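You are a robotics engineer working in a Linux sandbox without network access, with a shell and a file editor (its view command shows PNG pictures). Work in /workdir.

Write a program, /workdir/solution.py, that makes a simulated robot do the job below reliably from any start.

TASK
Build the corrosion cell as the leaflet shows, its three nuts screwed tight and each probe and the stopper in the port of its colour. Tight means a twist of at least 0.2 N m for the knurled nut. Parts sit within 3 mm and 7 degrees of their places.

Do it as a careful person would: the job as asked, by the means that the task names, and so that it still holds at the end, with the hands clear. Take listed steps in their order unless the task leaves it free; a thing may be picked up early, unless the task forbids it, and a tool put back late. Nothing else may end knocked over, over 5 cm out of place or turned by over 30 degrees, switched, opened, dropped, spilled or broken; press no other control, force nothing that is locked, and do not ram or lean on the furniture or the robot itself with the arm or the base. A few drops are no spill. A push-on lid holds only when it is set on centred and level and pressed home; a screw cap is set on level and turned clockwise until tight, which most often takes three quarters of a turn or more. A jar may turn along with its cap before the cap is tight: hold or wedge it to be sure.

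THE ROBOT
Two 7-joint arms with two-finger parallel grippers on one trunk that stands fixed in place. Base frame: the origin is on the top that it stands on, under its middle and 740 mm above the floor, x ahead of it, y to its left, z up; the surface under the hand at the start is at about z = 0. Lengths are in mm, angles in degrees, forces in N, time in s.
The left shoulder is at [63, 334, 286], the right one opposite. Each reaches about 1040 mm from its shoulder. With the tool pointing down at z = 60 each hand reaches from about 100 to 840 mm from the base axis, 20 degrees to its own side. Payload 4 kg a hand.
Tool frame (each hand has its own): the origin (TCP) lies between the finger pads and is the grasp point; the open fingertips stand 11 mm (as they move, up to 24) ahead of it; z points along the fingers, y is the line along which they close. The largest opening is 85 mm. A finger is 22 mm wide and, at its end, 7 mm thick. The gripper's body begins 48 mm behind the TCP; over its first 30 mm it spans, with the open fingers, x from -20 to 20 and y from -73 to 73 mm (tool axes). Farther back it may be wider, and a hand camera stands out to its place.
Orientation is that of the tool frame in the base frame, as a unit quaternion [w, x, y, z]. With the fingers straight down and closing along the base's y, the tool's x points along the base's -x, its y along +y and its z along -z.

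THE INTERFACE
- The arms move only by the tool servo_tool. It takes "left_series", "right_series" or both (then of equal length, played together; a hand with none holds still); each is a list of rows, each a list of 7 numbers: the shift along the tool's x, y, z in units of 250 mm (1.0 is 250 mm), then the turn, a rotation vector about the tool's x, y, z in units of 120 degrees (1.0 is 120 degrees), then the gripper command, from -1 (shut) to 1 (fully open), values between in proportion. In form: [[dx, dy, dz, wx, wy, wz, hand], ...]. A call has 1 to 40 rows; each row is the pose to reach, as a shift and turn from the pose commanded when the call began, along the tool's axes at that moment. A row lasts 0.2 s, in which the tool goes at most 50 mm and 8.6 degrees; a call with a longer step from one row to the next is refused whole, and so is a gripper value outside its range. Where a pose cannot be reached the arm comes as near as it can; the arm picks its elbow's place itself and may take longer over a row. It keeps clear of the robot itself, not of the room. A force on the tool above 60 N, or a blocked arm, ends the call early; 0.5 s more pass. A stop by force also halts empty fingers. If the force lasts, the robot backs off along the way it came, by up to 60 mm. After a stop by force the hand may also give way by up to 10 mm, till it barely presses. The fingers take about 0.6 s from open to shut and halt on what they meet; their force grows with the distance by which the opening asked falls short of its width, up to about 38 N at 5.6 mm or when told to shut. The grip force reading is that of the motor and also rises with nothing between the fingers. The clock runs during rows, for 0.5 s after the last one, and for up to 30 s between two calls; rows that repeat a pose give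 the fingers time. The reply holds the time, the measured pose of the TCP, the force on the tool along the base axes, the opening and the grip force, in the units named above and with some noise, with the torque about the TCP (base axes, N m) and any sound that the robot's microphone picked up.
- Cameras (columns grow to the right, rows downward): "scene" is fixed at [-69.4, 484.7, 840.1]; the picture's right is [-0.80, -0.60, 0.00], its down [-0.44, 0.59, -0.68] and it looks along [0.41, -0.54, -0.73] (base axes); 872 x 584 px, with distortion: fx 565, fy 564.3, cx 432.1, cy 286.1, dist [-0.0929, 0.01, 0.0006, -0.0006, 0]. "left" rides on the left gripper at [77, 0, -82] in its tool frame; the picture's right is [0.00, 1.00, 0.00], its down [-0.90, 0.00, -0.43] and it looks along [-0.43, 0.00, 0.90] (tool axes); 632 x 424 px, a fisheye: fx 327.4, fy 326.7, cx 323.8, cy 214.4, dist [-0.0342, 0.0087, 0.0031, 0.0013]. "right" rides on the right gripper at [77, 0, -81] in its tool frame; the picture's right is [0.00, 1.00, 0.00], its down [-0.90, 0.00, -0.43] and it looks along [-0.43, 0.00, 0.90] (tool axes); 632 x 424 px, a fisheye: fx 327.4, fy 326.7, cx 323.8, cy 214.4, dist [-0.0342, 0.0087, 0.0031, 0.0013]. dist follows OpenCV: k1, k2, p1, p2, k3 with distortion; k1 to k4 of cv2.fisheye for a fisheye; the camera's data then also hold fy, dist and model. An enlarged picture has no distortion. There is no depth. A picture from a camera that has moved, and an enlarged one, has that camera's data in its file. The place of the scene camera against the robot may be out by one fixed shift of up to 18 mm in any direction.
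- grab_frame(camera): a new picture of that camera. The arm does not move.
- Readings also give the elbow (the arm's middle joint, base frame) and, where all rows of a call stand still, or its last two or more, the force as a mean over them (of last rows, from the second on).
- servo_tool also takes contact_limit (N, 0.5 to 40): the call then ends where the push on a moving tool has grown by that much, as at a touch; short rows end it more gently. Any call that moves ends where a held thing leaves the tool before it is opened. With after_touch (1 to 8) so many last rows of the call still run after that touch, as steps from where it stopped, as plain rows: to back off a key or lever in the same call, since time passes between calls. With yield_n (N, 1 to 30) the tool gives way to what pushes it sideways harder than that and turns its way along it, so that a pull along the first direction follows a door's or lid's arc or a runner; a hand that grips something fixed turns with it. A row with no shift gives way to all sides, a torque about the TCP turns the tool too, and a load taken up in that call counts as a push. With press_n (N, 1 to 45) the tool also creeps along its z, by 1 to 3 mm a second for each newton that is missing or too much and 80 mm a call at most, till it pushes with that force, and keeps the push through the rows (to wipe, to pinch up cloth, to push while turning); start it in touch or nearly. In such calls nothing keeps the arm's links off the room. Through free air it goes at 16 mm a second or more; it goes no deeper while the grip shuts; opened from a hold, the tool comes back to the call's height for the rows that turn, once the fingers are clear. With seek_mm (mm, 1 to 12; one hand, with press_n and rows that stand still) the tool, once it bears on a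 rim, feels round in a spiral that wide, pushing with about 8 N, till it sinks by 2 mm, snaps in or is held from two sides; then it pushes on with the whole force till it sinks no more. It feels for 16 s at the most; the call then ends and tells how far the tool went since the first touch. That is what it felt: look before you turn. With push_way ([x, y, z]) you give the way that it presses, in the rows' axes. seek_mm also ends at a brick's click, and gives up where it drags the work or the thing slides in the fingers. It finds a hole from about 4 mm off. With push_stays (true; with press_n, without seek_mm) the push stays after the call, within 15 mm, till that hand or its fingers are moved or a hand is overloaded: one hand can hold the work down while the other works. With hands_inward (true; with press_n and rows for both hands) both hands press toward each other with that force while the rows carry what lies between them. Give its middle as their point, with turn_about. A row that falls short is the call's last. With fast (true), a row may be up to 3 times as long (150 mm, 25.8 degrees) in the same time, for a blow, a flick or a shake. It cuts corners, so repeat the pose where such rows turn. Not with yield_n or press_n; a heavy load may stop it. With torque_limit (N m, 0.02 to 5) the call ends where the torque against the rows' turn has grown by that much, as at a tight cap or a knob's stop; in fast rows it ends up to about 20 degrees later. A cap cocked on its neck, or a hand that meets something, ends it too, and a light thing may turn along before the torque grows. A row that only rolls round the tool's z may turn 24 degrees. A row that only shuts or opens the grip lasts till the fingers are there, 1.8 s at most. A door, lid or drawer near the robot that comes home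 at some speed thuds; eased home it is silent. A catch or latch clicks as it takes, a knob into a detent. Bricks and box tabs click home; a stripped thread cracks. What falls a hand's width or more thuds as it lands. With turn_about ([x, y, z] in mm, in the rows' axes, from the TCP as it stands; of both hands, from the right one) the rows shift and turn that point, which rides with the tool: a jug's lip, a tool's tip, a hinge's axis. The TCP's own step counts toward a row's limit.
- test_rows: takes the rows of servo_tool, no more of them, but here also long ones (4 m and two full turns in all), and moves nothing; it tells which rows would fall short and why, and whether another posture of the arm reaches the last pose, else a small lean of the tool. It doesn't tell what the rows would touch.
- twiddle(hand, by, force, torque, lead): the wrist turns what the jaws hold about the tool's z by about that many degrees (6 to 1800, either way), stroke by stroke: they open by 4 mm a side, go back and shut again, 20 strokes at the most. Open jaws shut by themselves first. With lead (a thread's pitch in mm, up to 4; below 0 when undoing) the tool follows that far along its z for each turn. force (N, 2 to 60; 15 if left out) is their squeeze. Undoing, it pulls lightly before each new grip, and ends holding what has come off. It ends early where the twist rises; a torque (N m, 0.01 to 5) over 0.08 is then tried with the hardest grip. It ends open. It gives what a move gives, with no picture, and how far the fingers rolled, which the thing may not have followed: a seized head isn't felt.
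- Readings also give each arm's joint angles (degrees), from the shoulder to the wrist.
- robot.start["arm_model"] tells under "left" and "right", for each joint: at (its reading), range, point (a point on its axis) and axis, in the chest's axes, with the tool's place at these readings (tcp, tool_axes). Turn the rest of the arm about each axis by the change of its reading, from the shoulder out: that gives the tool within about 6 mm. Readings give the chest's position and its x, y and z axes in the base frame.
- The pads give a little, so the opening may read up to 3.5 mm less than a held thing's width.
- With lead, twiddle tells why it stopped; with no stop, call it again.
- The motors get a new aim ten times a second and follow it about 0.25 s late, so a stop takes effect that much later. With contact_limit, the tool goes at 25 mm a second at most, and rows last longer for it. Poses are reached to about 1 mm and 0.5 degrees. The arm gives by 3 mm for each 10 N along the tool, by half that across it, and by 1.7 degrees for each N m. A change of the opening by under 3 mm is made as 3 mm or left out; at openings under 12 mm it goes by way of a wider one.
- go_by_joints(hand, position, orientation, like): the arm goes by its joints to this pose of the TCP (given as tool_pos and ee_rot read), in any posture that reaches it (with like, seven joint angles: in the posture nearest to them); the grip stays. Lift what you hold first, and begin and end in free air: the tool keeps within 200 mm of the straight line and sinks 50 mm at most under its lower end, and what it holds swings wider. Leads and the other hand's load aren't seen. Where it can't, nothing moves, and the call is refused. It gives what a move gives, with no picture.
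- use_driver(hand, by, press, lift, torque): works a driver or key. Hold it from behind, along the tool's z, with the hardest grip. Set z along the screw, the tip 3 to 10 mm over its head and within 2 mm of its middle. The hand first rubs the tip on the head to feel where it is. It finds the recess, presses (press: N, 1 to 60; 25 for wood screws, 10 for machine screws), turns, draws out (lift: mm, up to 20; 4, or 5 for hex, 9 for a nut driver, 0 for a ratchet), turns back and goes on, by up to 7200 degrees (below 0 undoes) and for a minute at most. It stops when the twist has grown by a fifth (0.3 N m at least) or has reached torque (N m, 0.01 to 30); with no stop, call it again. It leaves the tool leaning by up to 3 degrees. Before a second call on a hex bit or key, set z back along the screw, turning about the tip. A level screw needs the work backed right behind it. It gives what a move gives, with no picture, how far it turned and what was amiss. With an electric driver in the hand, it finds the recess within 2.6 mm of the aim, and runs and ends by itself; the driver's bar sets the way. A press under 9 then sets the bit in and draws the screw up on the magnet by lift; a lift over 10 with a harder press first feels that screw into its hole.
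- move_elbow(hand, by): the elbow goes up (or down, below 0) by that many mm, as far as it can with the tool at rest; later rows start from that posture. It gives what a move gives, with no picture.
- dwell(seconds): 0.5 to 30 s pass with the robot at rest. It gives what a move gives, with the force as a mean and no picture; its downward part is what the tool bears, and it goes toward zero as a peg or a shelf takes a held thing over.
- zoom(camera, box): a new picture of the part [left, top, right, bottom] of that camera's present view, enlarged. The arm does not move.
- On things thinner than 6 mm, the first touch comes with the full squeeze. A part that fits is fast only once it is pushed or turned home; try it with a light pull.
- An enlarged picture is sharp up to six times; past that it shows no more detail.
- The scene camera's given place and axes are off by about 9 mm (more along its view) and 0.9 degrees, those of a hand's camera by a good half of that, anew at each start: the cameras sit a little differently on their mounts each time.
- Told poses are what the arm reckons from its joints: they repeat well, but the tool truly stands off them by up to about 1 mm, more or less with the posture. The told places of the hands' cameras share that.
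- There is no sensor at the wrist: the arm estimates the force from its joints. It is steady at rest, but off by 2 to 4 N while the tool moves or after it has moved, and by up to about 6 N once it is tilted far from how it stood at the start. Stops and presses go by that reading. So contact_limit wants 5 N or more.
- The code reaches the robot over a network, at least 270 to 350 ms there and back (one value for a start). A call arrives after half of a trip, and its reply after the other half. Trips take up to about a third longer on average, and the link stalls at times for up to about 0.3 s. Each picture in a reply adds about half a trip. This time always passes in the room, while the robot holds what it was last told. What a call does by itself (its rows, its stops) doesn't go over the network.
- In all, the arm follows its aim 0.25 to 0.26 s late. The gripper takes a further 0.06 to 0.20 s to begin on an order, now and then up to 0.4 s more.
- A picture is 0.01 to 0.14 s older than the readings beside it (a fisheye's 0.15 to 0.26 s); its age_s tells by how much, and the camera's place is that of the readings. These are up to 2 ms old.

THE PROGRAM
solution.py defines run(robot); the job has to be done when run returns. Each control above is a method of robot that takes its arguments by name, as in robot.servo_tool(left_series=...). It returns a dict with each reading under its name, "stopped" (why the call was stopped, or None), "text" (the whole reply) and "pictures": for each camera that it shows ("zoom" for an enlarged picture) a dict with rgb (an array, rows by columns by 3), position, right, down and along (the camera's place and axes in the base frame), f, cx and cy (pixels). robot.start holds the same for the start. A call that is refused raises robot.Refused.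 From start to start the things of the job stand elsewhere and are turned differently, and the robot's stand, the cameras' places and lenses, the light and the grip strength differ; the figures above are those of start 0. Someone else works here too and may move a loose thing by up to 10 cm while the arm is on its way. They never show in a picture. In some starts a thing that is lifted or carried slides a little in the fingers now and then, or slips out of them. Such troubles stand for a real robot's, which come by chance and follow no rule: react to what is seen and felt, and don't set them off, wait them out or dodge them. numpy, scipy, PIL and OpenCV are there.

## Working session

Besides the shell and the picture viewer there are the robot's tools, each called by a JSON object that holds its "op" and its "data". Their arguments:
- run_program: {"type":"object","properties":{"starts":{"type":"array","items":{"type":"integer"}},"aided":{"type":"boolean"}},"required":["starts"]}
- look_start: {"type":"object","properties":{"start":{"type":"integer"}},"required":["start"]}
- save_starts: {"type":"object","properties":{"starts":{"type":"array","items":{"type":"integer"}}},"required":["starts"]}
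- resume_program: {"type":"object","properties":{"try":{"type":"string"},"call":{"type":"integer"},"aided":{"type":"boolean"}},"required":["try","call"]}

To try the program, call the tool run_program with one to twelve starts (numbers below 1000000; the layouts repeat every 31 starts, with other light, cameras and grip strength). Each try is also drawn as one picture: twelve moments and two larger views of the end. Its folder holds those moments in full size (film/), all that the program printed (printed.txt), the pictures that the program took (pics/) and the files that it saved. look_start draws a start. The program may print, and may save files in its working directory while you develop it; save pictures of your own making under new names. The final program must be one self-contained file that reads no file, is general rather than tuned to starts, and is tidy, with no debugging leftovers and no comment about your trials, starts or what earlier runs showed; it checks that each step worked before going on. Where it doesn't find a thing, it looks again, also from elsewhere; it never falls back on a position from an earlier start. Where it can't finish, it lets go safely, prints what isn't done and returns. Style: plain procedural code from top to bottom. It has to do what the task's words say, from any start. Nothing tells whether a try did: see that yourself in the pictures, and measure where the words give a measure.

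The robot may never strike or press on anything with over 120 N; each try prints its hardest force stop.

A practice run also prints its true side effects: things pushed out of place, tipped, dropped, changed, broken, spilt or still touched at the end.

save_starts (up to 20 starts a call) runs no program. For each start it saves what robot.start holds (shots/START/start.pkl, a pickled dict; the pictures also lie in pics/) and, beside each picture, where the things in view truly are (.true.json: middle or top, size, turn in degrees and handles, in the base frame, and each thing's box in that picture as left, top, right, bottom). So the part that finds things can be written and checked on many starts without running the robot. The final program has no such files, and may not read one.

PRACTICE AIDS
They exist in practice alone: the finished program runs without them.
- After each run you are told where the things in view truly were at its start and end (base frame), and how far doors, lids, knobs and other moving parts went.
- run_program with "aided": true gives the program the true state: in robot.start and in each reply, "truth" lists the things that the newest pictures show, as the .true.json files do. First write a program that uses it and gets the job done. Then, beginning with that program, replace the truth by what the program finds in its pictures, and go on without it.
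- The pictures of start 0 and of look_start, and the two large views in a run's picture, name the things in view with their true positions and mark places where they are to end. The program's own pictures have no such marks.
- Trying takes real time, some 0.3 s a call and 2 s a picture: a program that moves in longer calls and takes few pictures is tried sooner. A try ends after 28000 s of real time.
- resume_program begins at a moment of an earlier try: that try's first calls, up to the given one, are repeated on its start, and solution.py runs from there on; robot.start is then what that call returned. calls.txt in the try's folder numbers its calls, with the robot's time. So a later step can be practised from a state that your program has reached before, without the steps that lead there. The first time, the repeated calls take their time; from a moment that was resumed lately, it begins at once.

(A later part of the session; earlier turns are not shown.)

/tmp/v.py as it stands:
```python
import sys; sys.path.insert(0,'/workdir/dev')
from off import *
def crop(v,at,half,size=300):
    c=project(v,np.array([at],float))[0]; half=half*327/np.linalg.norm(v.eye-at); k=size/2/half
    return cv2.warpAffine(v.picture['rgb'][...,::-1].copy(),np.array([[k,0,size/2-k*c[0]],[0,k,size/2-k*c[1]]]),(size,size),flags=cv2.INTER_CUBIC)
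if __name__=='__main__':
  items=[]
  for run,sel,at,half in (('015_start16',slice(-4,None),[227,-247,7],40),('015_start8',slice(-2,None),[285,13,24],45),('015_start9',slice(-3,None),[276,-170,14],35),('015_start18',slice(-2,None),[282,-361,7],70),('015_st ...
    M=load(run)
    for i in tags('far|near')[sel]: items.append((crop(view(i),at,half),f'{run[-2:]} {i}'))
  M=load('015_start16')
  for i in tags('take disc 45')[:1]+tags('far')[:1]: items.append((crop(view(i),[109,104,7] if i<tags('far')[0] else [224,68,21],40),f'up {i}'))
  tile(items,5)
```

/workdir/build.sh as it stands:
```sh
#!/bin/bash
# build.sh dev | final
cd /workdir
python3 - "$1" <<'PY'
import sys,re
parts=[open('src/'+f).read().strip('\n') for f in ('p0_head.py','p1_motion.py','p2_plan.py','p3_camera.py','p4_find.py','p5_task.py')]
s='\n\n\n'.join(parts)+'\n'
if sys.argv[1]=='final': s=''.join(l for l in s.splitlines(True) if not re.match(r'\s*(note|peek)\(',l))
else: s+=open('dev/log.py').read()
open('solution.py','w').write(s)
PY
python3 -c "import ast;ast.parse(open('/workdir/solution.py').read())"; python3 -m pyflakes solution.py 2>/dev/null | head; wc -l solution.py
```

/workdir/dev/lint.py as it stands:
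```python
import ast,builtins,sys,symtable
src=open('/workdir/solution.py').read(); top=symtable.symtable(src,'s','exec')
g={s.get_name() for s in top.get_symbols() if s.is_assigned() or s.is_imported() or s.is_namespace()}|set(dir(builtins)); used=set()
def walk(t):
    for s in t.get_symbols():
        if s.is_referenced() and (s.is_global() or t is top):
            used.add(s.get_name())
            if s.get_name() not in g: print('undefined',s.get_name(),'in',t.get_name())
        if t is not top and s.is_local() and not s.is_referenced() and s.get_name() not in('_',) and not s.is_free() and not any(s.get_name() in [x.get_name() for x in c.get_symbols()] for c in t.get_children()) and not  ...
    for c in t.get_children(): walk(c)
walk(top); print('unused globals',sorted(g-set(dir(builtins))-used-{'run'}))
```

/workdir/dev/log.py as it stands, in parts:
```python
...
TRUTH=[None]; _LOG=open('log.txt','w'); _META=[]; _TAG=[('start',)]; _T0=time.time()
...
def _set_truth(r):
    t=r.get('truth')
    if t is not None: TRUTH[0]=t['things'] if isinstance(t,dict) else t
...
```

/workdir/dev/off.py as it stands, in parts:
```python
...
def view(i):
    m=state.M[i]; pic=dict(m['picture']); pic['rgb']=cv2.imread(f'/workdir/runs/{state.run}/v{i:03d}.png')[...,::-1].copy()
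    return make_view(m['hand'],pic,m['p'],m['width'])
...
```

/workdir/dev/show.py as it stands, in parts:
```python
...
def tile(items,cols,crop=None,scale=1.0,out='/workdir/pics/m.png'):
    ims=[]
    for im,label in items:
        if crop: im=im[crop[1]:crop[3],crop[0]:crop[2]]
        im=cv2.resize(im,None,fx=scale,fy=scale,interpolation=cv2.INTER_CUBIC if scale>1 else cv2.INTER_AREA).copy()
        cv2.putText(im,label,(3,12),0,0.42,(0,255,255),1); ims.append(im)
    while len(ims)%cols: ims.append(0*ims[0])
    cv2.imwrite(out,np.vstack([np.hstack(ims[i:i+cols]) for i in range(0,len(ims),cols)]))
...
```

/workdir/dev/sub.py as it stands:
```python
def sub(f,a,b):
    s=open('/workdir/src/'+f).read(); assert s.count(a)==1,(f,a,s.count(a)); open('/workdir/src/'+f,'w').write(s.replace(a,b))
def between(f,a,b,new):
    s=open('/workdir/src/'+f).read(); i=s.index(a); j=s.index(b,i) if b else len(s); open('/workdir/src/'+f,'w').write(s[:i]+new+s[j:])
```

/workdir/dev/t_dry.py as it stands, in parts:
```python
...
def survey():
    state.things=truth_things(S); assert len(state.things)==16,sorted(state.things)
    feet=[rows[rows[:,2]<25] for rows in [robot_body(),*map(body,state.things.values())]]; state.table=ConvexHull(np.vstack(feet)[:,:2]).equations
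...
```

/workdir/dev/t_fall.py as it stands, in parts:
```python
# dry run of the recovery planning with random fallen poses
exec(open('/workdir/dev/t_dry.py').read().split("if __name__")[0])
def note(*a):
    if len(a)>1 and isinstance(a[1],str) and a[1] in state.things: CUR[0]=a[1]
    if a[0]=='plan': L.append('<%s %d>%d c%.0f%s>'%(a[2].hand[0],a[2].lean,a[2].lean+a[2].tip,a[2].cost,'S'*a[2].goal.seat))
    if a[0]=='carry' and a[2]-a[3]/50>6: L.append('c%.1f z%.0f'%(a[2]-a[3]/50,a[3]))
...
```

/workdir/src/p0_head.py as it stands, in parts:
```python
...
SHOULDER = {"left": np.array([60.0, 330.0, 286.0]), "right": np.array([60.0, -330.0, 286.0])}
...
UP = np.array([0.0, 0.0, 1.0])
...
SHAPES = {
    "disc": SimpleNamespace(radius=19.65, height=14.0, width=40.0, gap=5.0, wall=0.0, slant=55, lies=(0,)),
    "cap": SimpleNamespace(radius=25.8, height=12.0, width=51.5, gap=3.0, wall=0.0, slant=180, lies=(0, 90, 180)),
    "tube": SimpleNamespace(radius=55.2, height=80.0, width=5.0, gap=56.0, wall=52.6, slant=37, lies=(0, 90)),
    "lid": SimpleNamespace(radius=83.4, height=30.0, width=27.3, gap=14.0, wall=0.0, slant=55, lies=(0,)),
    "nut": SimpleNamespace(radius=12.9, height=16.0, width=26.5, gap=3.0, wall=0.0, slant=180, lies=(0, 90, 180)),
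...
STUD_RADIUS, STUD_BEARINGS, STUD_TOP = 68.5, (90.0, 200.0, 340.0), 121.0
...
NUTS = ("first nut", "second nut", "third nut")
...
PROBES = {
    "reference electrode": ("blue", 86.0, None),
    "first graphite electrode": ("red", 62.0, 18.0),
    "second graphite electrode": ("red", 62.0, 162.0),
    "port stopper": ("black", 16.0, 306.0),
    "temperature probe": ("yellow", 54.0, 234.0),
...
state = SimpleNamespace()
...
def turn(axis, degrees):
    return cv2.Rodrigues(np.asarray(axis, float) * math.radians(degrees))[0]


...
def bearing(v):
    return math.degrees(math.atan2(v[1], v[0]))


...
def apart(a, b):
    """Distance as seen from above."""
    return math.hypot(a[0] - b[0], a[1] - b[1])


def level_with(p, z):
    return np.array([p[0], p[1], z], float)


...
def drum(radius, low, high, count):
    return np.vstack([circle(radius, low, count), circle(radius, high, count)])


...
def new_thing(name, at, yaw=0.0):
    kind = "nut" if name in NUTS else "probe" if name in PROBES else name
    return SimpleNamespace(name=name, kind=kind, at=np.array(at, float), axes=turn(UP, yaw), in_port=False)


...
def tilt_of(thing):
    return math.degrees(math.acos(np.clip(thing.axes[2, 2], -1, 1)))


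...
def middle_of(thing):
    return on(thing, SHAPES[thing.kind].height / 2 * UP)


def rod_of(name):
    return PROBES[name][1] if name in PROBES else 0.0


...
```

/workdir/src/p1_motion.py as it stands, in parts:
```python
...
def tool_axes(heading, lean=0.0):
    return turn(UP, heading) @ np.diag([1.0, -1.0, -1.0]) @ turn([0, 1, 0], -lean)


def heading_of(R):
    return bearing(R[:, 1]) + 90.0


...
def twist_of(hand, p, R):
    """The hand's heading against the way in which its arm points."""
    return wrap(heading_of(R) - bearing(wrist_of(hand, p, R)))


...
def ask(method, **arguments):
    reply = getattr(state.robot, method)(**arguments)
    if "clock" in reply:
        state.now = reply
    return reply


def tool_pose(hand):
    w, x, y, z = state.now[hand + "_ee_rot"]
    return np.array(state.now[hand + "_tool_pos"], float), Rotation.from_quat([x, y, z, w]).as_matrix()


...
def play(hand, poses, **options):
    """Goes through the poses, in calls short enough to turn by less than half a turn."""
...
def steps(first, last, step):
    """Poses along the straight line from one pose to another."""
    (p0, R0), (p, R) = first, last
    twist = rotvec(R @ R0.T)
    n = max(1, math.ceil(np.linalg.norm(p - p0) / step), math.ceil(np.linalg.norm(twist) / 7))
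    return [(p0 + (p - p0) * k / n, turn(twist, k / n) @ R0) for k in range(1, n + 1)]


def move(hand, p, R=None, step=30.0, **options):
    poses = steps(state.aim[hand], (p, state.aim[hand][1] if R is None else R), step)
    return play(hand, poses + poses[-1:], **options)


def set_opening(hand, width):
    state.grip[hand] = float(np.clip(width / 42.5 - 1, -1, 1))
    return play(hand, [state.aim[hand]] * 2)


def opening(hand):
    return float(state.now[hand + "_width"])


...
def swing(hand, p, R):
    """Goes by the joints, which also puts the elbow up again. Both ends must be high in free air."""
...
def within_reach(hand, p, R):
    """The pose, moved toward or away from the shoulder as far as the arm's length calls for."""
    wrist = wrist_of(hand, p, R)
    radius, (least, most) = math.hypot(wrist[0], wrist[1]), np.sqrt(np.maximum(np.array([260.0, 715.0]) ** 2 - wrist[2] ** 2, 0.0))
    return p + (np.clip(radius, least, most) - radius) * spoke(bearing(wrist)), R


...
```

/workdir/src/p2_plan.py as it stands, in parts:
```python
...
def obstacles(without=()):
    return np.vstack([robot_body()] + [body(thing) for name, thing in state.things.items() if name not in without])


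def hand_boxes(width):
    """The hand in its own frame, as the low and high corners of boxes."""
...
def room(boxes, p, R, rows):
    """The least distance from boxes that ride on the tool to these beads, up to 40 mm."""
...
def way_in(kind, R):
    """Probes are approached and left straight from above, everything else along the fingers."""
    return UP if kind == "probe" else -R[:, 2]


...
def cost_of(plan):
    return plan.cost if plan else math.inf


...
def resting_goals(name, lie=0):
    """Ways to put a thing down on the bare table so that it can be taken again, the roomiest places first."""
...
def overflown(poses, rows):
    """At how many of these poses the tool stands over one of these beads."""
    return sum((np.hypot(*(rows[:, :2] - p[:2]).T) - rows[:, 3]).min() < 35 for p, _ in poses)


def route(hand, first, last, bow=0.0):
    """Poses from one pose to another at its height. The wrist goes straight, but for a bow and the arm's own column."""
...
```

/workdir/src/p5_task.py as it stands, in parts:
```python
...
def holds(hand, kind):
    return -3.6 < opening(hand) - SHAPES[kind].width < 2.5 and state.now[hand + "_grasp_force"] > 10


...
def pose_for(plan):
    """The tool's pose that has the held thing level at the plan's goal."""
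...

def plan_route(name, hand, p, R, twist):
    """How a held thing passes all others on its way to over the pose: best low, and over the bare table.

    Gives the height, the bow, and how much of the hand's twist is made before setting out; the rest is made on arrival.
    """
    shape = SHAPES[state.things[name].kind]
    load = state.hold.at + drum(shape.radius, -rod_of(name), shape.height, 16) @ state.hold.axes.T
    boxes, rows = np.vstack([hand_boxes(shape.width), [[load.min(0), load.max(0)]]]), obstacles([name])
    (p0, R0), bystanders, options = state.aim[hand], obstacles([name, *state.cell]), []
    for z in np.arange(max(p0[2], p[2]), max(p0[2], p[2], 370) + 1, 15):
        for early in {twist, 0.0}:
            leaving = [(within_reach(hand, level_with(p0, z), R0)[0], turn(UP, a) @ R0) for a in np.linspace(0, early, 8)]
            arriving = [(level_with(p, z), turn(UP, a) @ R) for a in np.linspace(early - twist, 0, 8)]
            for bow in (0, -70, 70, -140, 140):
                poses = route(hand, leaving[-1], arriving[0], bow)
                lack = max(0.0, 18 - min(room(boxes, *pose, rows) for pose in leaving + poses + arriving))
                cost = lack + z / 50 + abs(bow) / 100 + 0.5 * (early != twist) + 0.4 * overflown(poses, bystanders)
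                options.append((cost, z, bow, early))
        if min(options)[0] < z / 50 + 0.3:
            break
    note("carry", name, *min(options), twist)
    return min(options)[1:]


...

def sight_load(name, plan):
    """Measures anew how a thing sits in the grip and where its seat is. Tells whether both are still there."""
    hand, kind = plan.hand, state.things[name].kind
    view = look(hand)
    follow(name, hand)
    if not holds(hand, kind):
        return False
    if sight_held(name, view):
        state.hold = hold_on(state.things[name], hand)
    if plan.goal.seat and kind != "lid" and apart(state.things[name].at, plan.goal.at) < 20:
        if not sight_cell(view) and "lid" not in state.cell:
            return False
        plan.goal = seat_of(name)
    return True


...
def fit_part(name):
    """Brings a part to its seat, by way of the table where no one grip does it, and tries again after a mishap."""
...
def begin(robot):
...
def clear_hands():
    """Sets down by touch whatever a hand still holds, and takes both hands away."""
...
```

```bash
cd /workdir && cat > /tmp/e5.py <<'EOF'
import sys; sys.path.insert(0,'/workdir/dev')
from sub import *
between('p5_task.py','def plan_route','def sight_load','''def plan_route(name, hand, over_goal, leaving, arriving, twist):
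    """How a held thing passes all others on its way to a pose over its goal: best low, and over the bare table.

    The hand sets out with the axes leaving and comes in with those arriving. Of its twist, all is made at one of the ends.
    Gives the poses at both ends before and after the twist, and those between.
    """
    shape, here = SHAPES[state.things[name].kind], state.aim[hand]
    load = state.hold.at + drum(shape.radius, -rod_of(name), shape.height, 16) @ state.hold.axes.T
    boxes, rows = np.vstack([hand_boxes(shape.width), [[load.min(0), load.max(0)]]]), obstacles([name])
    bystanders, lowest, best = obstacles([name, *state.cell]), max(here[0][2], over_goal[0][2]), None
    for z in np.arange(lowest, max(lowest, 370) + 1, 15):
        first, last = within_reach(hand, level_with(here[0], z), leaving), within_reach(hand, level_with(over_goal[0], z), arriving)
        climbs = [steps(low, high, 40) for low, high in ((here, first), (over_goal, last))]
        for early, bow in itertools.product({twist, 0.0}, (0, -70, 70, -140, 140)):
            starts = [(first[0], turn(UP, angle) @ leaving) for angle in np.linspace(0, early, 8)]
            ends = [(last[0], turn(UP, angle) @ arriving) for angle in np.linspace(early - twist, 0, 8)]
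            poses = route(hand, starts[-1], ends[0], bow)
            passed = starts + poses + ends + [pose for climb in climbs for pose in climb[len(climb) // 2:]]
            lack = max(0.0, 18 - min(room(boxes, *pose, rows) for pose in passed))
            cost = lack + z / 50 + abs(bow) / 100 + 0.5 * (early != twist) + 0.4 * overflown(poses, bystanders)
            if cost < cost_of(best):
                best = SimpleNamespace(first=first, start=starts[-1], end=ends[0], last=last, early=early, bow=bow, cost=cost)
        if best.cost < z / 50 + 0.3:
            break
    note("carry", name, best.cost, best.first[0][2], best.bow, best.early, twist)
    return best


def carry(name, plan):
    """Takes a held thing to a place over its goal. Tells whether it got there."""
    hand, kind = plan.hand, state.things[name].kind
    (p0, R0), (p, R) = state.aim[hand], pose_for(plan)
    p = p + max(plan.goal.entry + 50, 110 - plan.goal.at[2]) * way_in(kind, R)
    leaving, arriving = [tool_axes(heading_of(axes)) if plan.tip else axes for axes in (R0, R)]
    twist = twist_of(hand, p, arriving) - twist_of(hand, p0, leaving)
    twist = twist if (plan.tip or not plan.lean) and abs(twist) > 40 else 0.0
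    way = plan_route(name, hand, (p, R), leaving, arriving, twist)
    going = (way.first[0][2] < p0[2] + 2 and not plan.tip) or not move(hand, *way.first, step=25)["stopped"]
    if going and way.early:
        going = swing(hand, *way.start) and holds(hand, kind)
    going = going and not play(hand, route(hand, state.aim[hand], way.end, way.bow))["stopped"]
    if going and way.early != twist:
        going = swing(hand, *way.last) and holds(hand, kind)
    return going and not move(hand, p, R, step=25)["stopped"] and np.linalg.norm(tool_pose(hand)[0] - p) < 10


''')
sub('p5_task.py','''    The hand sets out with the axes leaving and comes in with those arriving. Of its twist, all is made at one of the ends.
    Gives the poses at both ends before and after the twist, and those between.
''','''    The hand climbs to a first pose with the axes leaving, goes from start to end, and comes down from a last pose with
    the axes arriving. It twists either early, from first to start, or late, from end to last.
''')
EOF
python3 /tmp/e5.py; cat > dev/drop.py <<'EOF'

_carry=carry; _DROPPED=set(); _RNG=[None]
def _truth_of(name,near):
    th=new_thing(name,near); key={'probe':name.replace('first ','').replace('second ','')}.get(th.kind,th.kind)
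    c=[t for t in TRUTH[0] or [] if t['name'].endswith(key) and (th.kind=='probe' or t['name']!='gas tube')]
    return [(t['centre'],t['tilt']) for t in sorted(c,key=lambda t:apart(t['centre'],near))[:1]]
def carry(name,plan):
    if name in _DROPPED or not plan.goal.seat or name not in _MODES: return _carry(name,plan)
    _DROPPED.add(name); rng=_RNG[0]; mode=rng.choice(_MODES[name]); hand=plan.hand; thing=state.things[name]
    if mode=='route':
        (p0,R0),(p,R)=state.aim[hand],pose_for(plan); p=p+max(plan.goal.entry+50,110-plan.goal.at[2])*UP
        way=plan_route(name,hand,(p,R),R0,R,0.0); move(hand,*way.first,step=25); poses=route(hand,state.aim[hand],way.end,way.bow)
        play(hand,poses[:max(1,int(len(poses)*rng.uniform(0.15,1.0)))])
    else:
        goals=[g for g in resting_goals(name)[:5] if 330<apart(g.at,SHOULDER[hand])<600] or resting_goals(name); goal=goals[rng.integers(len(goals))]
        goal.at=goal.at+(rod_of(name)-40*(name in PROBES))*UP; goal.entry=0
        _carry(name,SimpleNamespace(**{**vars(plan),'goal':goal,'leave':bearing(goal.at-SHOULDER[hand])})); p,R=state.aim[hand]
        if name not in PROBES:
            lean={'tube':-62}.get(thing.kind,-75 if mode=='tilt' else -85); move(hand,p+25*UP,R); move(hand,p+(25 if name=='tube' else -25)*UP,tool_axes(heading_of(R),lean))
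    if opening(hand)>2: set_opening(hand,85)
    ask('dwell',seconds=2); note('dropped',name,mode); print(name,mode,end=': ')
    return False
_search=search
def search(name,views):
    _search(name,views)
    if name in state.things: t=state.things[name]; print('found',middle_of(t).round(),round(tilt_of(t)),'%.2f'%t.support,'true',_truth_of(name,t.at),end='; ')
    else: print('-',end=' ')
def run(robot):
    _set_truth(robot.start); begin(robot)
    try:
        survey(); _RNG[0]=np.random.default_rng(int(state.things['base'].at[0]*10))
        for name in _PARTS:
            if name in NUTS: state.studs[name]=STUD_BEARINGS[NUTS.index(name)]
            try: fit_part(name); print('ok',name)
            except Unfinished as e:
                print('FAILED',e); note('failed',name,str(e)); clear_hands()
                if name in ('tube','lid'): break
    except Exception:
        traceback.print_exc(file=_LOG); _LOG.flush(); print('CRASH')
    note('end')
EOF
cat > /tmp/cfg.py <<'EOF'
_PARTS=['cap','tube','lid','first nut','second nut','reference electrode','temperature probe']
_MODES={'cap':['tilt'],'tube':['tilt'],'first nut':['tilt'],'second nut':['tilt'],'reference electrode':['tilt'],'temperature probe':['tilt']}
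_PARTS.insert(0,'disc')
EOF
(timeout 500 python3 dev/t_fall.py "cap|^tube|nut" 1 2 > /tmp/a.txt 2>&1 & timeout 500 python3 dev/t_fall.py "cap|^tube|nut" 5 6 7 > /tmp/b.txt 2>&1; wait; cat /tmp/a.txt /tmp/b.txt | cut -c1-190); ./build.sh dev; python3 dev/lint.py | grep -v "unused local"
```

```text
1 cap [152. 558.  12.] 180 free 150 8s <l -55>35 c132> <r 40>-50 c94> <r 0>0 c9S> [('carry', 330, -40, 60, 170), ('take', 310, -60, 50, -170)]
1 tube [237. 340.  55.] 90 free 67 1s FAIL no grip reaches the tube 
1 second n [458.  -9.  16.] 180 free 43 14s <r 35>-55 c157> <l 40>-50 c98> <l 0>0 c8S> [('carry', 440, -20, 70, 170), ('let_go', 390, -30, 60, 180)]
1 third nu [221.  -6.  13.] 90 free 47 2s <l -5>-5 c16> <l 40>-50 c82> <l 0>0 c6S> 
2 cap [309. 292.  12.] 180 free 101 2s <r -55>35 c71> <r 40>-50 c65> <r 0>0 c14S> 
2 tube [ 39. 210.  55.] 90 free 77 1s <r -55>35 c70> <l 0>0 c4S> 
2 second n [309. -60.  16.] 180 free 26 27s FAIL no grip reaches the second nut 
2 third nu [ 128. -116.   13.] 90 free 80 2s <l 0>0 c10> <r -50>40 c67> <r 0>0 c5S> 
5 cap [232. 369.  26.] 90 free 121 4s <r -5>-5 c26> <r -50>40 c61> <l 0>0 c14S> 
5 tube [ 37. 242.  55.] 90 free 70 2s <r -55>35 c130> <l 0>0 c4S> 
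5 second n [415.  39.  13.] 90 free 40 2s <l 0>0 c17> <l 40>-50 c80> <l 0>0 c5S> 
5 third nu [144. -43.  13.] 90 free 59 2s <l 5>5 c20> <l 40>-50 c87> <l 0>0 c5S> 
6 cap [255. 197.  12.] 180 free 33 6s <l 40>-50 c106> <l 40>-50 c106> <l 0>0 c8S> 
6 tube [247. 289.  55.] 90 free 98 0s <r -55>35 c68> <l 0>0 c3S> 
6 second n [411.  64.  16.] 180 free 62 5s <l -50>40 c99> <r 40>-50 c76> <r 0>0 c6S> 
6 third nu [ 115. -135.   13.] 90 free 100 1s <l 0>0 c3> <r 35>-55 c72> <l 0>0 c8S> 
7 cap [354. 417.  26.] 90 free 95 2s <l 40>-50 c100> <l 0>0 c11S> 
7 tube [180. 118.  55.] 90 free 90 1s FAIL no grip reaches the tube 
7 second n [175.  72.  13.] 90 free 74 2s <r 0>0 c8> <r 35>-55 c99> <r 0>0 c5S> 
7 third nu [295.  25.  16.] 180 free 60 26s <r 35>-55 c155> <r 40>-50 c88> <r 0>0 c5S> [('let_go', 390, -70, 60, 170), ('set_down', 390, -70, 60, 170)]
1741 solution.py
unused globals []
```

```bash
cd /workdir && cat dev/drop.py /tmp/cfg.py >> solution.py && python3 -c "import ast;ast.parse(open('solution.py').read())"
```

```text
(no output)
```

{"op": "run_program", "data": {"starts": [31,34,39,40], "aided": true}}

```text
start 31: the program ran to its end; ended at 3117 s after 1290 calls; force stops 0; side effects: none; picture: runs/016_start31/film.png
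truly, at the start (base frame, mm): cell base middle [326.0, -121.0, 61.0], turned 25.0 degrees; polished sample disc middle [212.0, 123.0, 7.0], turned 100.0 degrees; masking cap middle [154.0, -48.0, 6.0], turned -12.0 degrees; cell tube middle [312.0, 328.0, 40.0], turned 136.0 degrees; cell lid middle [358.0, 111.0, 15.0], turned -6.0 degrees; graphite electrode middle [408.0, -304.0, 84.0], turned -168.0 degrees; graphite electrode middle [378.0, -413.0, 84.0], turned -168.0 degrees; gas tube middle [368.0, -364.0, 82.0], turned -168.0 degrees; temperature probe middle [429.0, -402.0, 88.0], turned -168.0 degrees; port stopper middle [357.0, -315.0, 105.0], turned -168.0 degrees; reference electrode middle [419.0, -353.0, 72.0], turned -168.0 degrees; knurled nut middle [115.0, -154.0, 8.0], turned -13.0 degrees; knurled nut middle [254.0, -298.0, 8.0], turned 35.0 degrees; knurled nut middle [145.0, -401.0, 8.0], turned 45.0 degrees; electrode holder middle [393.0, -359.0, 50.0], turned -78.0 degrees; leaflet middle [609.0, -209.0, 133.0], turned -89.0 degrees
truly, at the end (base frame, mm): cell base middle [326.0, -121.0, 61.0], turned 25.0 degrees; polished sample disc middle [325.0, -121.0, 21.0], turned 139.0 degrees; masking cap middle [326.0, -121.0, 25.0], turned 41.0 degrees; cell tube middle [325.0, -121.0, 54.0], turned 10.0 degrees; cell lid middle [323.0, -113.0, 109.0], turned 25.0 degrees; graphite electrode middle [408.0, -304.0, 84.0], turned -168.0 degrees; graphite electrode middle [378.0, -413.0, 84.0], turned -168.0 degrees; gas tube middle [368.0, -364.0, 82.0], turned -168.0 degrees; temperature probe middle [271.0, 60.0, 42.0], turned -113.0 degrees; port stopper middle [357.0, -315.0, 105.0], turned -168.0 degrees; reference electrode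 middle [392.0, 99.0, 58.0], turned -77.0 degrees; knurled nut middle [115.0, -156.0, 8.0], turned -15.0 degrees; knurled nut middle [297.0, -58.0, 118.0], turned 95.0 degrees; knurled nut middle [277.0, -169.0, 118.0], turned -136.0 degrees; electrode holder middle [393.0, -359.0, 50.0], turned -78.0 degrees; steel coupon middle [308.0, -865.0, 116.0], turned -89.0 degrees
ok disc
cap tilt: found [210.  83.   6.] 0 0.95 true [([210.0, 84.0, 6.0], 0)]; ok cap
tube tilt: found [140. -86.  40.] 0 0.55 true [([140.0, -86.0, 40.0], 0)]; ok tube
ok lid
first nut tilt: found [386. 191.   8.] 180 0.78 true [([386.0, 192.0, 8.0], 180)]; ok first nut
second nut tilt: found [354.  82.   8.] 180 0.83 true []; ok second nut
reference electrode tilt: FAILED the reference electrode does not go to its seat
temperature probe tilt: - - - found [267.  56.  22.] 8 0.41 true [([271.0, 60.0, 42.0], 0)]; - - - - FAILED the temperature probe is nowhere to be seen

start 34: the program ran to its end; ended at 543 s after 221 calls; force stops 0; side effects: none; picture: runs/016_start34/film.png
truly, at the start (base frame, mm): cell base middle [295.0, -236.0, 61.0], turned -72.0 degrees; polished sample disc middle [261.0, 158.0, 7.0], turned 77.0 degrees; masking cap middle [358.0, 117.0, 6.0], turned 12.0 degrees; cell tube middle [152.0, -1.0, 40.0], turned -7.0 degrees; cell lid middle [536.0, 61.0, 15.0], turned -54.0 degrees; graphite electrode middle [303.0, -404.0, 84.0], turned -170.0 degrees; graphite electrode middle [270.0, -512.0, 84.0], turned -170.0 degrees; gas tube middle [261.0, -463.0, 82.0], turned -170.0 degrees; temperature probe middle [321.0, -503.0, 88.0], turned -170.0 degrees; port stopper middle [252.0, -413.0, 105.0], turned -170.0 degrees; reference electrode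 middle [312.0, -453.0, 72.0], turned -170.0 degrees; knurled nut middle [98.0, -463.0, 8.0], turned 102.0 degrees; knurled nut middle [440.0, -338.0, 8.0], turned 79.0 degrees; knurled nut middle [93.0, -220.0, 8.0], turned -69.0 degrees; leaflet middle [601.0, -324.0, 133.0], turned -90.0 degrees; electrode holder middle [286.0, -458.0, 50.0], turned -80.0 degrees
truly, at the end (base frame, mm): cell base middle [295.0, -236.0, 61.0], turned -72.0 degrees; polished sample disc middle [295.0, -236.0, 21.0], turned 76.0 degrees; masking cap middle [295.0, -236.0, 25.0], turned 11.0 degrees; cell tube middle [264.0, -110.0, 55.0], turned 26.0 degrees; cell lid middle [536.0, 61.0, 15.0], turned -54.0 degrees; graphite electrode middle [303.0, -404.0, 84.0], turned -170.0 degrees; graphite electrode middle [270.0, -512.0, 84.0], turned -170.0 degrees; gas tube middle [261.0, -463.0, 82.0], turned -170.0 degrees; temperature probe middle [321.0, -503.0, 88.0], turned -170.0 degrees; port stopper middle [252.0, -413.0, 105.0], turned -170.0 degrees; reference electrode middle [312.0, -453.0, 72.0], turned -170.0 degrees; knurled nut middle [98.0, -463.0, 8.0], turned 102.0 degrees; knurled nut middle [440.0, -338.0, 8.0], turned 79.0 degrees; knurled nut middle [93.0, -220.0, 8.0], turned -69.0 degrees; electrode holder middle [286.0, -458.0, 50.0], turned -80.0 degrees
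ok disc
cap tilt: found [416. 162.   6.] 0 0.95 true [([416.0, 162.0, 6.0], 0)]; ok cap
tube tilt: found [ 265. -109.   55.] 90 0.45 true [([264.0, -110.0, 55.0], 90)]; FAILED no grip reaches the tube

start 39: the program ran to its end; ended at 9728 s after 3886 calls; force stops 0; side effects: none; picture: runs/016_start39/film.png
truly, at the start (base frame, mm): cell base middle [298.0, -13.0, 61.0], turned -85.0 degrees; polished sample disc middle [199.0, 343.0, 7.0], turned -21.0 degrees; masking cap middle [366.0, 256.0, 6.0], turned 76.0 degrees; cell tube middle [209.0, 208.0, 40.0], turned -41.0 degrees; cell lid middle [499.0, 289.0, 15.0], turned 99.0 degrees; graphite electrode middle [392.0, -163.0, 84.0], turned 176.0 degrees; graphite electrode middle [334.0, -260.0, 84.0], turned 176.0 degrees; gas tube middle [337.0, -210.0, 82.0], turned 176.0 degrees; temperature probe middle [386.0, -263.0, 88.0], turned 176.0 degrees; port stopper middle [340.0, -160.0, 105.0], turned 176.0 degrees; reference electrode middle [389.0, -213.0, 72.0], turned 176.0 degrees; knurled nut middle [154.0, -18.0, 8.0], turned 23.0 degrees; knurled nut middle [426.0, -77.0, 8.0], turned 91.0 degrees; knurled nut middle [315.0, -373.0, 8.0], turned -13.0 degrees; electrode holder middle [363.0, -212.0, 50.0], turned -94.0 degrees; leaflet middle [567.0, -136.0, 133.0], turned -93.0 degrees
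truly, at the end (base frame, mm): 
ok disc
cap tilt: found [ 145. -277.    6.] 0 0.87 true [([145.0, -278.0, 6.0], 180)]; FAILED the cap does not go to its seat
tube tilt: - found [293. 170.  40.] 0 0.21 true [([297.0, 171.0, 46.0], 7)]; ok tube
ok lid
first nut tilt: found [570. 146.   4.] 2 0.86 true []; found [ 315. -373.    8.] 0 0.85 true []; FAILED the first nut goes neither to its seat nor back
second nut tilt: found [225. 167.   8.] 180 0.80 true []; ok second nut
reference electrode tilt: found [310. 241.  10.] 87 0.81 true []; ok reference electrode
temperature probe tilt: - - - found [272.   6. 113.] 0 0.43 true []; - - found [361.  -7. 113.] 0 0.48 true []; - - found [223. 183.  18.] 9 0.40 true []; - - found [362.  -6. 113.] 0 0.45 true []; - found [366. -14. 110.] 9 0.45 true []; - found [373.  -8. 113.] 0 0.41 true []; - found [223. 183.  19.] 9 0.42 true []; - - found [272.   7. 113.] 0 0.44 true []; - - found [272.   7. 101.] 4 0.56 true []; FAILED no grip reaches the temperature probe

start 40: the program ran to its end; ended at 687 s after 350 calls; force stops 0; side effects: none; picture: runs/016_start40/film.png
truly, at the start (base frame, mm): cell base middle [283.0, -1.0, 61.0], turned 177.0 degrees; polished sample disc middle [233.0, 148.0, 7.0], turned -86.0 degrees; masking cap middle [131.0, 138.0, 6.0], turned -67.0 degrees; cell tube middle [331.0, 264.0, 40.0], turned -22.0 degrees; cell lid middle [524.0, 249.0, 15.0], turned 91.0 degrees; graphite electrode middle [387.0, -218.0, 84.0], turned 176.0 degrees; graphite electrode middle [329.0, -315.0, 84.0], turned 176.0 degrees; gas tube middle [332.0, -265.0, 82.0], turned 176.0 degrees; temperature probe middle [381.0, -318.0, 88.0], turned 176.0 degrees; port stopper middle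 [335.0, -215.0, 105.0], turned 176.0 degrees; reference electrode middle [384.0, -268.0, 72.0], turned 176.0 degrees; knurled nut middle [405.0, 146.0, 8.0], turned -27.0 degrees; knurled nut middle [426.0, -98.0, 8.0], turned 134.0 degrees; knurled nut middle [249.0, -317.0, 8.0], turned 72.0 degrees; electrode holder middle [358.0, -267.0, 50.0], turned -94.0 degrees; leaflet middle [564.0, -104.0, 133.0], turned -88.0 degrees
truly, at the end (base frame, mm): cell base middle [283.0, -1.0, 61.0], turned 177.0 degrees; polished sample disc middle [283.0, -1.0, 21.0], turned -136.0 degrees; masking cap middle [283.0, -1.0, 25.0], turned -70.0 degrees; cell tube middle [245.0, -272.0, 48.0], turned -76.0 degrees; cell lid middle [524.0, 249.0, 15.0], turned 91.0 degrees; graphite electrode middle [387.0, -218.0, 84.0], turned 176.0 degrees; graphite electrode middle [329.0, -315.0, 84.0], turned 176.0 degrees; gas tube middle [332.0, -265.0, 82.0], turned 176.0 degrees; temperature probe middle [381.0, -318.0, 88.0], turned 176.0 degrees; port stopper middle [335.0, -215.0, 105.0], turned 176.0 degrees; reference electrode middle [384.0, -268.0, 72.0], turned 176.0 degrees; knurled nut middle [405.0, 146.0, 8.0], turned -27.0 degrees; knurled nut middle [426.0, -98.0, 8.0], turned 134.0 degrees; knurled nut middle [248.0, -317.0, 8.0], turned 73.0 degrees; steel coupon middle [308.0, -765.0, 116.0], turned -89.0 degrees; steel coupon middle [370.0, -764.0, 116.0], turned -91.0 degrees
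ok disc
cap tilt: found [142. 184.   6.] 0 0.97 true [([141.0, 185.0, 6.0], 0)]; ok cap
tube tilt: found [ 244. -267.   40.] 0 0.27 true [([245.0, -272.0, 48.0], 9)]; FAILED the tube does not go to its seat
```

```bash
cd /workdir; cp /tmp/cfg.py dev/cfg.py 2>/dev/null; ls runs | tail -5; grep -h "^## .* \(dropped\|found\|failed\|plan\|candidate .*flat\)" runs/016_start39/log.txt | sed 's/goal={.*seat=/seat=/' | cut -c1-210 | sed -n 1,60p
```

```text
015_start9
016_start31
016_start34
016_start39
016_start40
## 160 199 plan disc {hand=right lean=0 tip=0.00 side=1 take=40.00 leave=60.00 seat=True} cost=23.85}
## 253 275 plan cap {hand=left lean=0 tip=0.00 side=1 take=-10.00 leave=-50.00 seat=True} cost=7.72}
## 302 320 dropped cap tilt
## 318 339 candidate cap [144.0, -258.0, 0.0] 0.48 flat [134.51, -256.34, 25.8] 90.00 0.42 loose [135.41, -257.47, 27.99] 84.26 0.39
## 318 339 candidate cap [144.0, -276.0, 0.0] 0.39 flat [145.41, -277.4, 0.0] 0.00 0.87 loose [145.29, -277.23, 16.36] 178.82 0.90
## 322 343 candidate cap [144.0, -276.0, 0.0] 0.39 flat [145.41, -277.4, 0.0] 0.00 0.87 loose [145.29, -277.23, 16.36] 178.82 0.90
## 322 343 found cap [145.41, -277.4, 0.0] [0.0, 0.0, 1.0] 0.87
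## 322 344 plan cap {hand=left lean=15 tip=0.00 side=1 take=20.00 leave=-30.00 seat=False} cost=21.68}
## 378 398 plan cap {hand=left lean=0 tip=0.00 side=1 take=-30.00 leave=-50.00 seat=True} cost=7.68}
## 672 1018 plan cap {hand=right lean=0 tip=0.00 side=1 take=40.00 leave=60.00 seat=True} cost=7.79}
## 974 1535 plan cap {hand=left lean=0 tip=0.00 side=1 take=0.00 leave=-50.00 seat=True} cost=7.86}
## 1275 2027 plan cap {hand=left lean=0 tip=0.00 side=1 take=-60.00 leave=-50.00 seat=True} cost=7.99}
## 1572 2538 plan cap {hand=right lean=0 tip=0.00 side=1 take=80.00 leave=60.00 seat=True} cost=8.12}
## 1876 3044 plan cap {hand=right lean=0 tip=0.00 side=1 take=10.00 leave=60.00 seat=True} cost=8.36}
## 2182 3682 plan cap {hand=left lean=0 tip=0.00 side=1 take=30.00 leave=-50.00 seat=True} cost=8.56}
## 2494 4446 plan cap {hand=right lean=0 tip=0.00 side=1 take=110.00 leave=60.00 seat=True} cost=8.68}
## 2806 5172 plan cap {hand=left lean=0 tip=0.00 side=1 take=-90.00 leave=-50.00 seat=True} cost=9.30}
## 3119 5845 plan cap {hand=left lean=0 tip=0.00 side=1 take=-30.00 leave=-50.00 seat=True} cost=7.67}
## 3415 6648 plan cap {hand=left lean=0 tip=0.00 side=1 take=0.00 leave=-50.00 seat=True} cost=7.87}
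## 3713 7331 plan cap {hand=right lean=0 tip=0.00 side=1 take=30.00 leave=60.00 seat=True} cost=7.94}
## 4019 7999 plan cap {hand=left lean=0 tip=0.00 side=1 take=-60.00 leave=-50.00 seat=True} cost=8.07}
## 4323 8845 plan cap {hand=left lean=0 tip=0.00 side=1 take=30.00 leave=-50.00 seat=True} cost=8.57}
## 4629 9676 failed cap the cap does not go to its seat
## 4636 9683 plan tube {hand=right lean=0 tip=0.00 side=1 take=70.00 leave=40.00 seat=True} cost=3.33}
## 4676 9728 dropped tube tilt
## 4690 9747 candidate tube [303.0, 165.0, 0.0] 0.66 flat [298.99, 167.33, 0.0] 0.00 0.28 loose [301.27, 166.62, 3.46] 5.61 0.36
## 4690 9748 candidate tube [324.0, 132.0, 0.0] 0.58 flat [349.66, 142.66, 55.2] 90.00 0.15 loose [348.96, 142.24, 62.99] 102.26 0.21
## 4690 9750 candidate tube [342.0, 159.0, 10.0] 0.36 flat [385.95, 127.38, 65.2] 90.00 0.14 loose [386.22, 125.21, 66.28] 89.68 0.18
## 4690 9751 candidate tube [336.0, 75.0, 10.0] 0.21 flat [372.62, 105.48, 65.2] 90.00 0.22 loose [372.91, 105.52, 64.98] 90.62 0.22
## 4690 9752 candidate tube [336.0, 186.0, 10.0] 0.17 flat [342.83, 214.85, 65.2] 90.00 0.14 loose [343.35, 214.56, 64.09] 90.73 0.15
## 4738 9796 candidate tube [303.0, 165.0, 0.0] 0.66 flat [298.91, 172.64, 0.0] 0.00 0.19 loose [304.34, 175.0, 5.14] 9.05 0.26
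## 4776 9834 candidate tube [324.0, 132.0, 0.0] 0.58 flat [342.29, 175.59, 55.2] 90.00 0.14 loose [341.73, 175.2, 50.07] 94.06 0.16
## 4817 9885 candidate tube [294.0, 171.0, 0.0] 0.67 flat [292.52, 169.76, 0.0] 0.00 0.21 loose [294.24, 170.67, 1.6] 1.33 0.24
## 4817 9888 candidate tube [267.0, 207.0, 0.0] 0.32 flat [236.45, 169.66, 55.2] 90.00 0.07 loose [236.52, 169.75, 55.74] 90.02 0.07
## 4861 9929 candidate tube [294.0, 171.0, 0.0] 0.67 flat [292.52, 169.76, 0.0] 0.00 0.21 loose [294.24, 170.67, 1.6] 1.33 0.24
## 4861 9929 found tube [292.52, 169.76, 0.0] [0.0, 0.0, 1.0] 0.21
## 4861 9930 plan tube {hand=right lean=0 tip=0.00 side=1 take=60.00 leave=40.00 seat=True} cost=3.33}
## 4880 9947 plan tube {hand=right lean=0 tip=0.00 side=1 take=60.00 leave=40.00 seat=True} cost=3.33}
## 4890 9957 plan tube {hand=right lean=0 tip=0.00 side=1 take=60.00 leave=40.00 seat=True} cost=3.33}
## 4899 9967 plan tube {hand=right lean=0 tip=0.00 side=1 take=60.00 leave=40.00 seat=True} cost=3.33}
## 4909 9976 plan tube {hand=right lean=0 tip=0.00 side=1 take=60.00 leave=40.00 seat=True} cost=3.33}
## 4918 9985 plan tube {hand=right lean=0 tip=0.00 side=1 take=60.00 leave=40.00 seat=True} cost=3.33}
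## 4928 9994 plan tube {hand=right lean=0 tip=0.00 side=1 take=60.00 leave=40.00 seat=True} cost=3.33}
## 4938 10004 plan tube {hand=right lean=0 tip=0.00 side=1 take=60.00 leave=40.00 seat=True} cost=3.33}
## 4947 10013 plan tube {hand=right lean=0 tip=0.00 side=1 take=60.00 leave=40.00 seat=True} cost=3.33}
## 4957 10023 plan tube {hand=right lean=0 tip=0.00 side=1 take=60.00 leave=40.00 seat=True} cost=3.33}
## 4966 10032 plan tube {hand=right lean=0 tip=0.00 side=1 take=60.00 leave=40.00 seat=True} cost=3.33}
## 5012 10089 plan lid {hand=left lean=0 tip=0.00 side=1 take=60.00 leave=236.26 seat=True} cost=5.81}
## 5090 10174 plan first nut {hand=left lean=0 tip=0.00 side=1 take=-160.00 leave=-50.00 seat=True} cost=22.83}
## 5137 10234 dropped first nut tilt
## 5162 10263 candidate first nut [567.0, 141.0, 0.0] 0.81 flat [570.14, 145.37, 0.0] 0.00 0.95 loose [571.18, 145.57, -2.35] 3.34 0.96
## 5162 10264 candidate first nut [279.0, 9.0, 100.0] 0.62 flat [278.64, 8.07, 112.9] 90.00 0.46 loose [265.32, 15.26, 110.1] 82.79 0.46
## 5162 10265 candidate first nut [153.0, -15.0, 14.0] 0.26 flat [156.31, -4.94, 26.9] 90.00 0.53 loose [156.75, -5.56, 27.0] 87.95 0.92
## 5182 10281 candidate first nut [567.0, 141.0, 0.0] 0.81 flat [570.08, 145.47, 16.0] 180.00 0.69 loose [569.9, 146.22, -3.8] 2.35 0.86
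## 5182 10281 found first nut [569.9, 146.22, -3.8] [0.02, -0.04, 1.0] 0.86
## 5182 10281 plan first nut {hand=left lean=0 tip=0.00 side=1 take=50.00 leave=-50.00 seat=True} cost=12.53}
## 5235 10350 plan first nut {hand=left lean=0 tip=0.00 side=1 take=-50.00 leave=-50.00 seat=True} cost=6.70}
## 5259 10381 plan first nut {hand=left lean=0 tip=0.00 side=1 take=-20.00 leave=-50.00 seat=True} cost=7.22}
## 5284 10411 plan first nut {hand=right lean=0 tip=0.00 side=1 take=30.00 leave=50.00 seat=True} cost=7.22}
## 5315 10450 plan first nut {hand=right lean=0 tip=0.00 side=1 take=60.00 leave=50.00 seat=True} cost=6.84}
```

```bash
cd /workdir && cp /tmp/v.py dev/v.py 2>/dev/null; cat > /tmp/v1.py <<'EOF'
import sys; sys.path.insert(0,'/workdir/dev')
from v import *
def events(run):
    L=open(f'/workdir/runs/{run}/log.txt').read().split('\n'); out=[]; cur=None
    for l in L:
        if l.startswith('##') and ' find_again ' in l: cur=[l.split('find_again ')[1],[],None]; out.append(cur)
        elif l.startswith('   view') and cur and cur[2] is None: cur[1].append(int(l.split()[1]))
        elif l.startswith('##') and cur and cur[2] is None and (' found ' in l or ' plan ' in l or 'failed' in l): cur[2]=l.split(' ',3)[3][:90]
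    return out
if __name__=='__main__':
  for run in ('016_start31','016_start34','016_start39','016_start40'):
    for e in events(run)[:9]: print(run[-2:],e[0],e[1][:1],len(e[1]),e[2])
EOF
cp /tmp/v1.py dev/ev.py; python3 dev/ev.py
```

```text
31 cap [33] 6 found cap [209.61, 83.16, 0.0] [0.0, 0.0, 1.0] 0.95
31 tube [48] 6 found tube [140.28, -85.87, 0.0] [0.0, 0.0, 1.0] 0.55
31 first nut [70] 6 found first nut [385.9, 191.17, 16.0] [0.0, 0.0, -1.0] 0.78
31 second nut [104] 6 found second nut [354.33, 81.59, 16.0] [0.0, 0.0, -1.0] 0.83
31 reference electrode [131] 3 plan reference electrode {hand=right lean=0 tip=0.00 side=1 take=50.00 leave=40.00 goal={n
31 reference electrode [136] 3 plan reference electrode {hand=left lean=0 tip=0.00 side=1 take=-30.00 leave=-60.00 goal={
31 reference electrode [140] 3 plan reference electrode {hand=left lean=0 tip=0.00 side=1 take=-60.00 leave=-60.00 goal={
31 reference electrode [144] 3 plan reference electrode {hand=right lean=0 tip=0.00 side=1 take=80.00 leave=40.00 goal={n
31 reference electrode [148] 3 plan reference electrode {hand=right lean=0 tip=0.00 side=1 take=20.00 leave=40.00 goal={n
34 cap [33] 6 found cap [416.27, 161.69, 0.0] [0.0, 0.0, 1.0] 0.95
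34 tube [48] 6 found tube [246.88, -73.57, 54.76] [0.44, -0.9, 0.0] 0.45
39 cap [33] 2 found cap [145.41, -277.4, 0.0] [0.0, 0.0, 1.0] 0.87
39 tube [506] 17 found tube [292.52, 169.76, 0.0] [0.0, 0.0, 1.0] 0.21
39 first nut [549] 4 found first nut [569.9, 146.22, -3.8] [0.02, -0.04, 1.0] 0.86
39 first nut [568] 6 found first nut [314.71, -373.37, 0.23] [-0.0, 0.0, 1.0] 0.85
39 second nut [622] 3 plan second nut {hand=right lean=8 tip=0.00 side=1 take=-10.00 leave=70.00 goal={name=seco
39 second nut [626] 3 plan second nut {hand=right lean=8 tip=0.00 side=1 take=-40.00 leave=70.00 goal={name=seco
39 second nut [630] 3 plan second nut {hand=right lean=8 tip=0.00 side=1 take=20.00 leave=70.00 goal={name=secon
39 second nut [642] 6 found second nut [225.28, 166.58, 16.0] [0.0, 0.0, -1.0] 0.80
39 reference electrode [670] 6 found reference electrode [299.99, 233.58, 9.19] [0.8, 0.6, 0.05] 0.81
40 cap [33] 4 found cap [141.53, 184.18, 0.0] [0.0, 0.0, 1.0] 0.97
40 tube [46] 5 found tube [243.86, -266.72, 0.0] [0.0, 0.0, 1.0] 0.27
```

```bash
cd /workdir && cat > /tmp/v2.py <<'EOF'
import sys; sys.path.insert(0,'/workdir/dev')
from v import *
items=[]
for run,ids,at,half in (('016_start39',(33,34,35,36),[145,-278,6],40),('016_start31',(37,),[210,84,6],40),('016_start31',(73,74),[386,192,8],24),('016_start39',(552,),[570,146,8],24),('016_start39',(571,572),[315,-373,8],24),
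   ('016_start39',(509,510),[297,171,46],90),('016_start40',(49,50),[245,-272,48],100),('016_start34',(51,),[264,-110,55],130)):
    M=load(run)
    for i in ids: items.append((crop(view(i),at,half,260),f'{run[-2:]} {i}'))
tile(items,5)
EOF
python3 /tmp/v2.py
```

```text
(no output)
```

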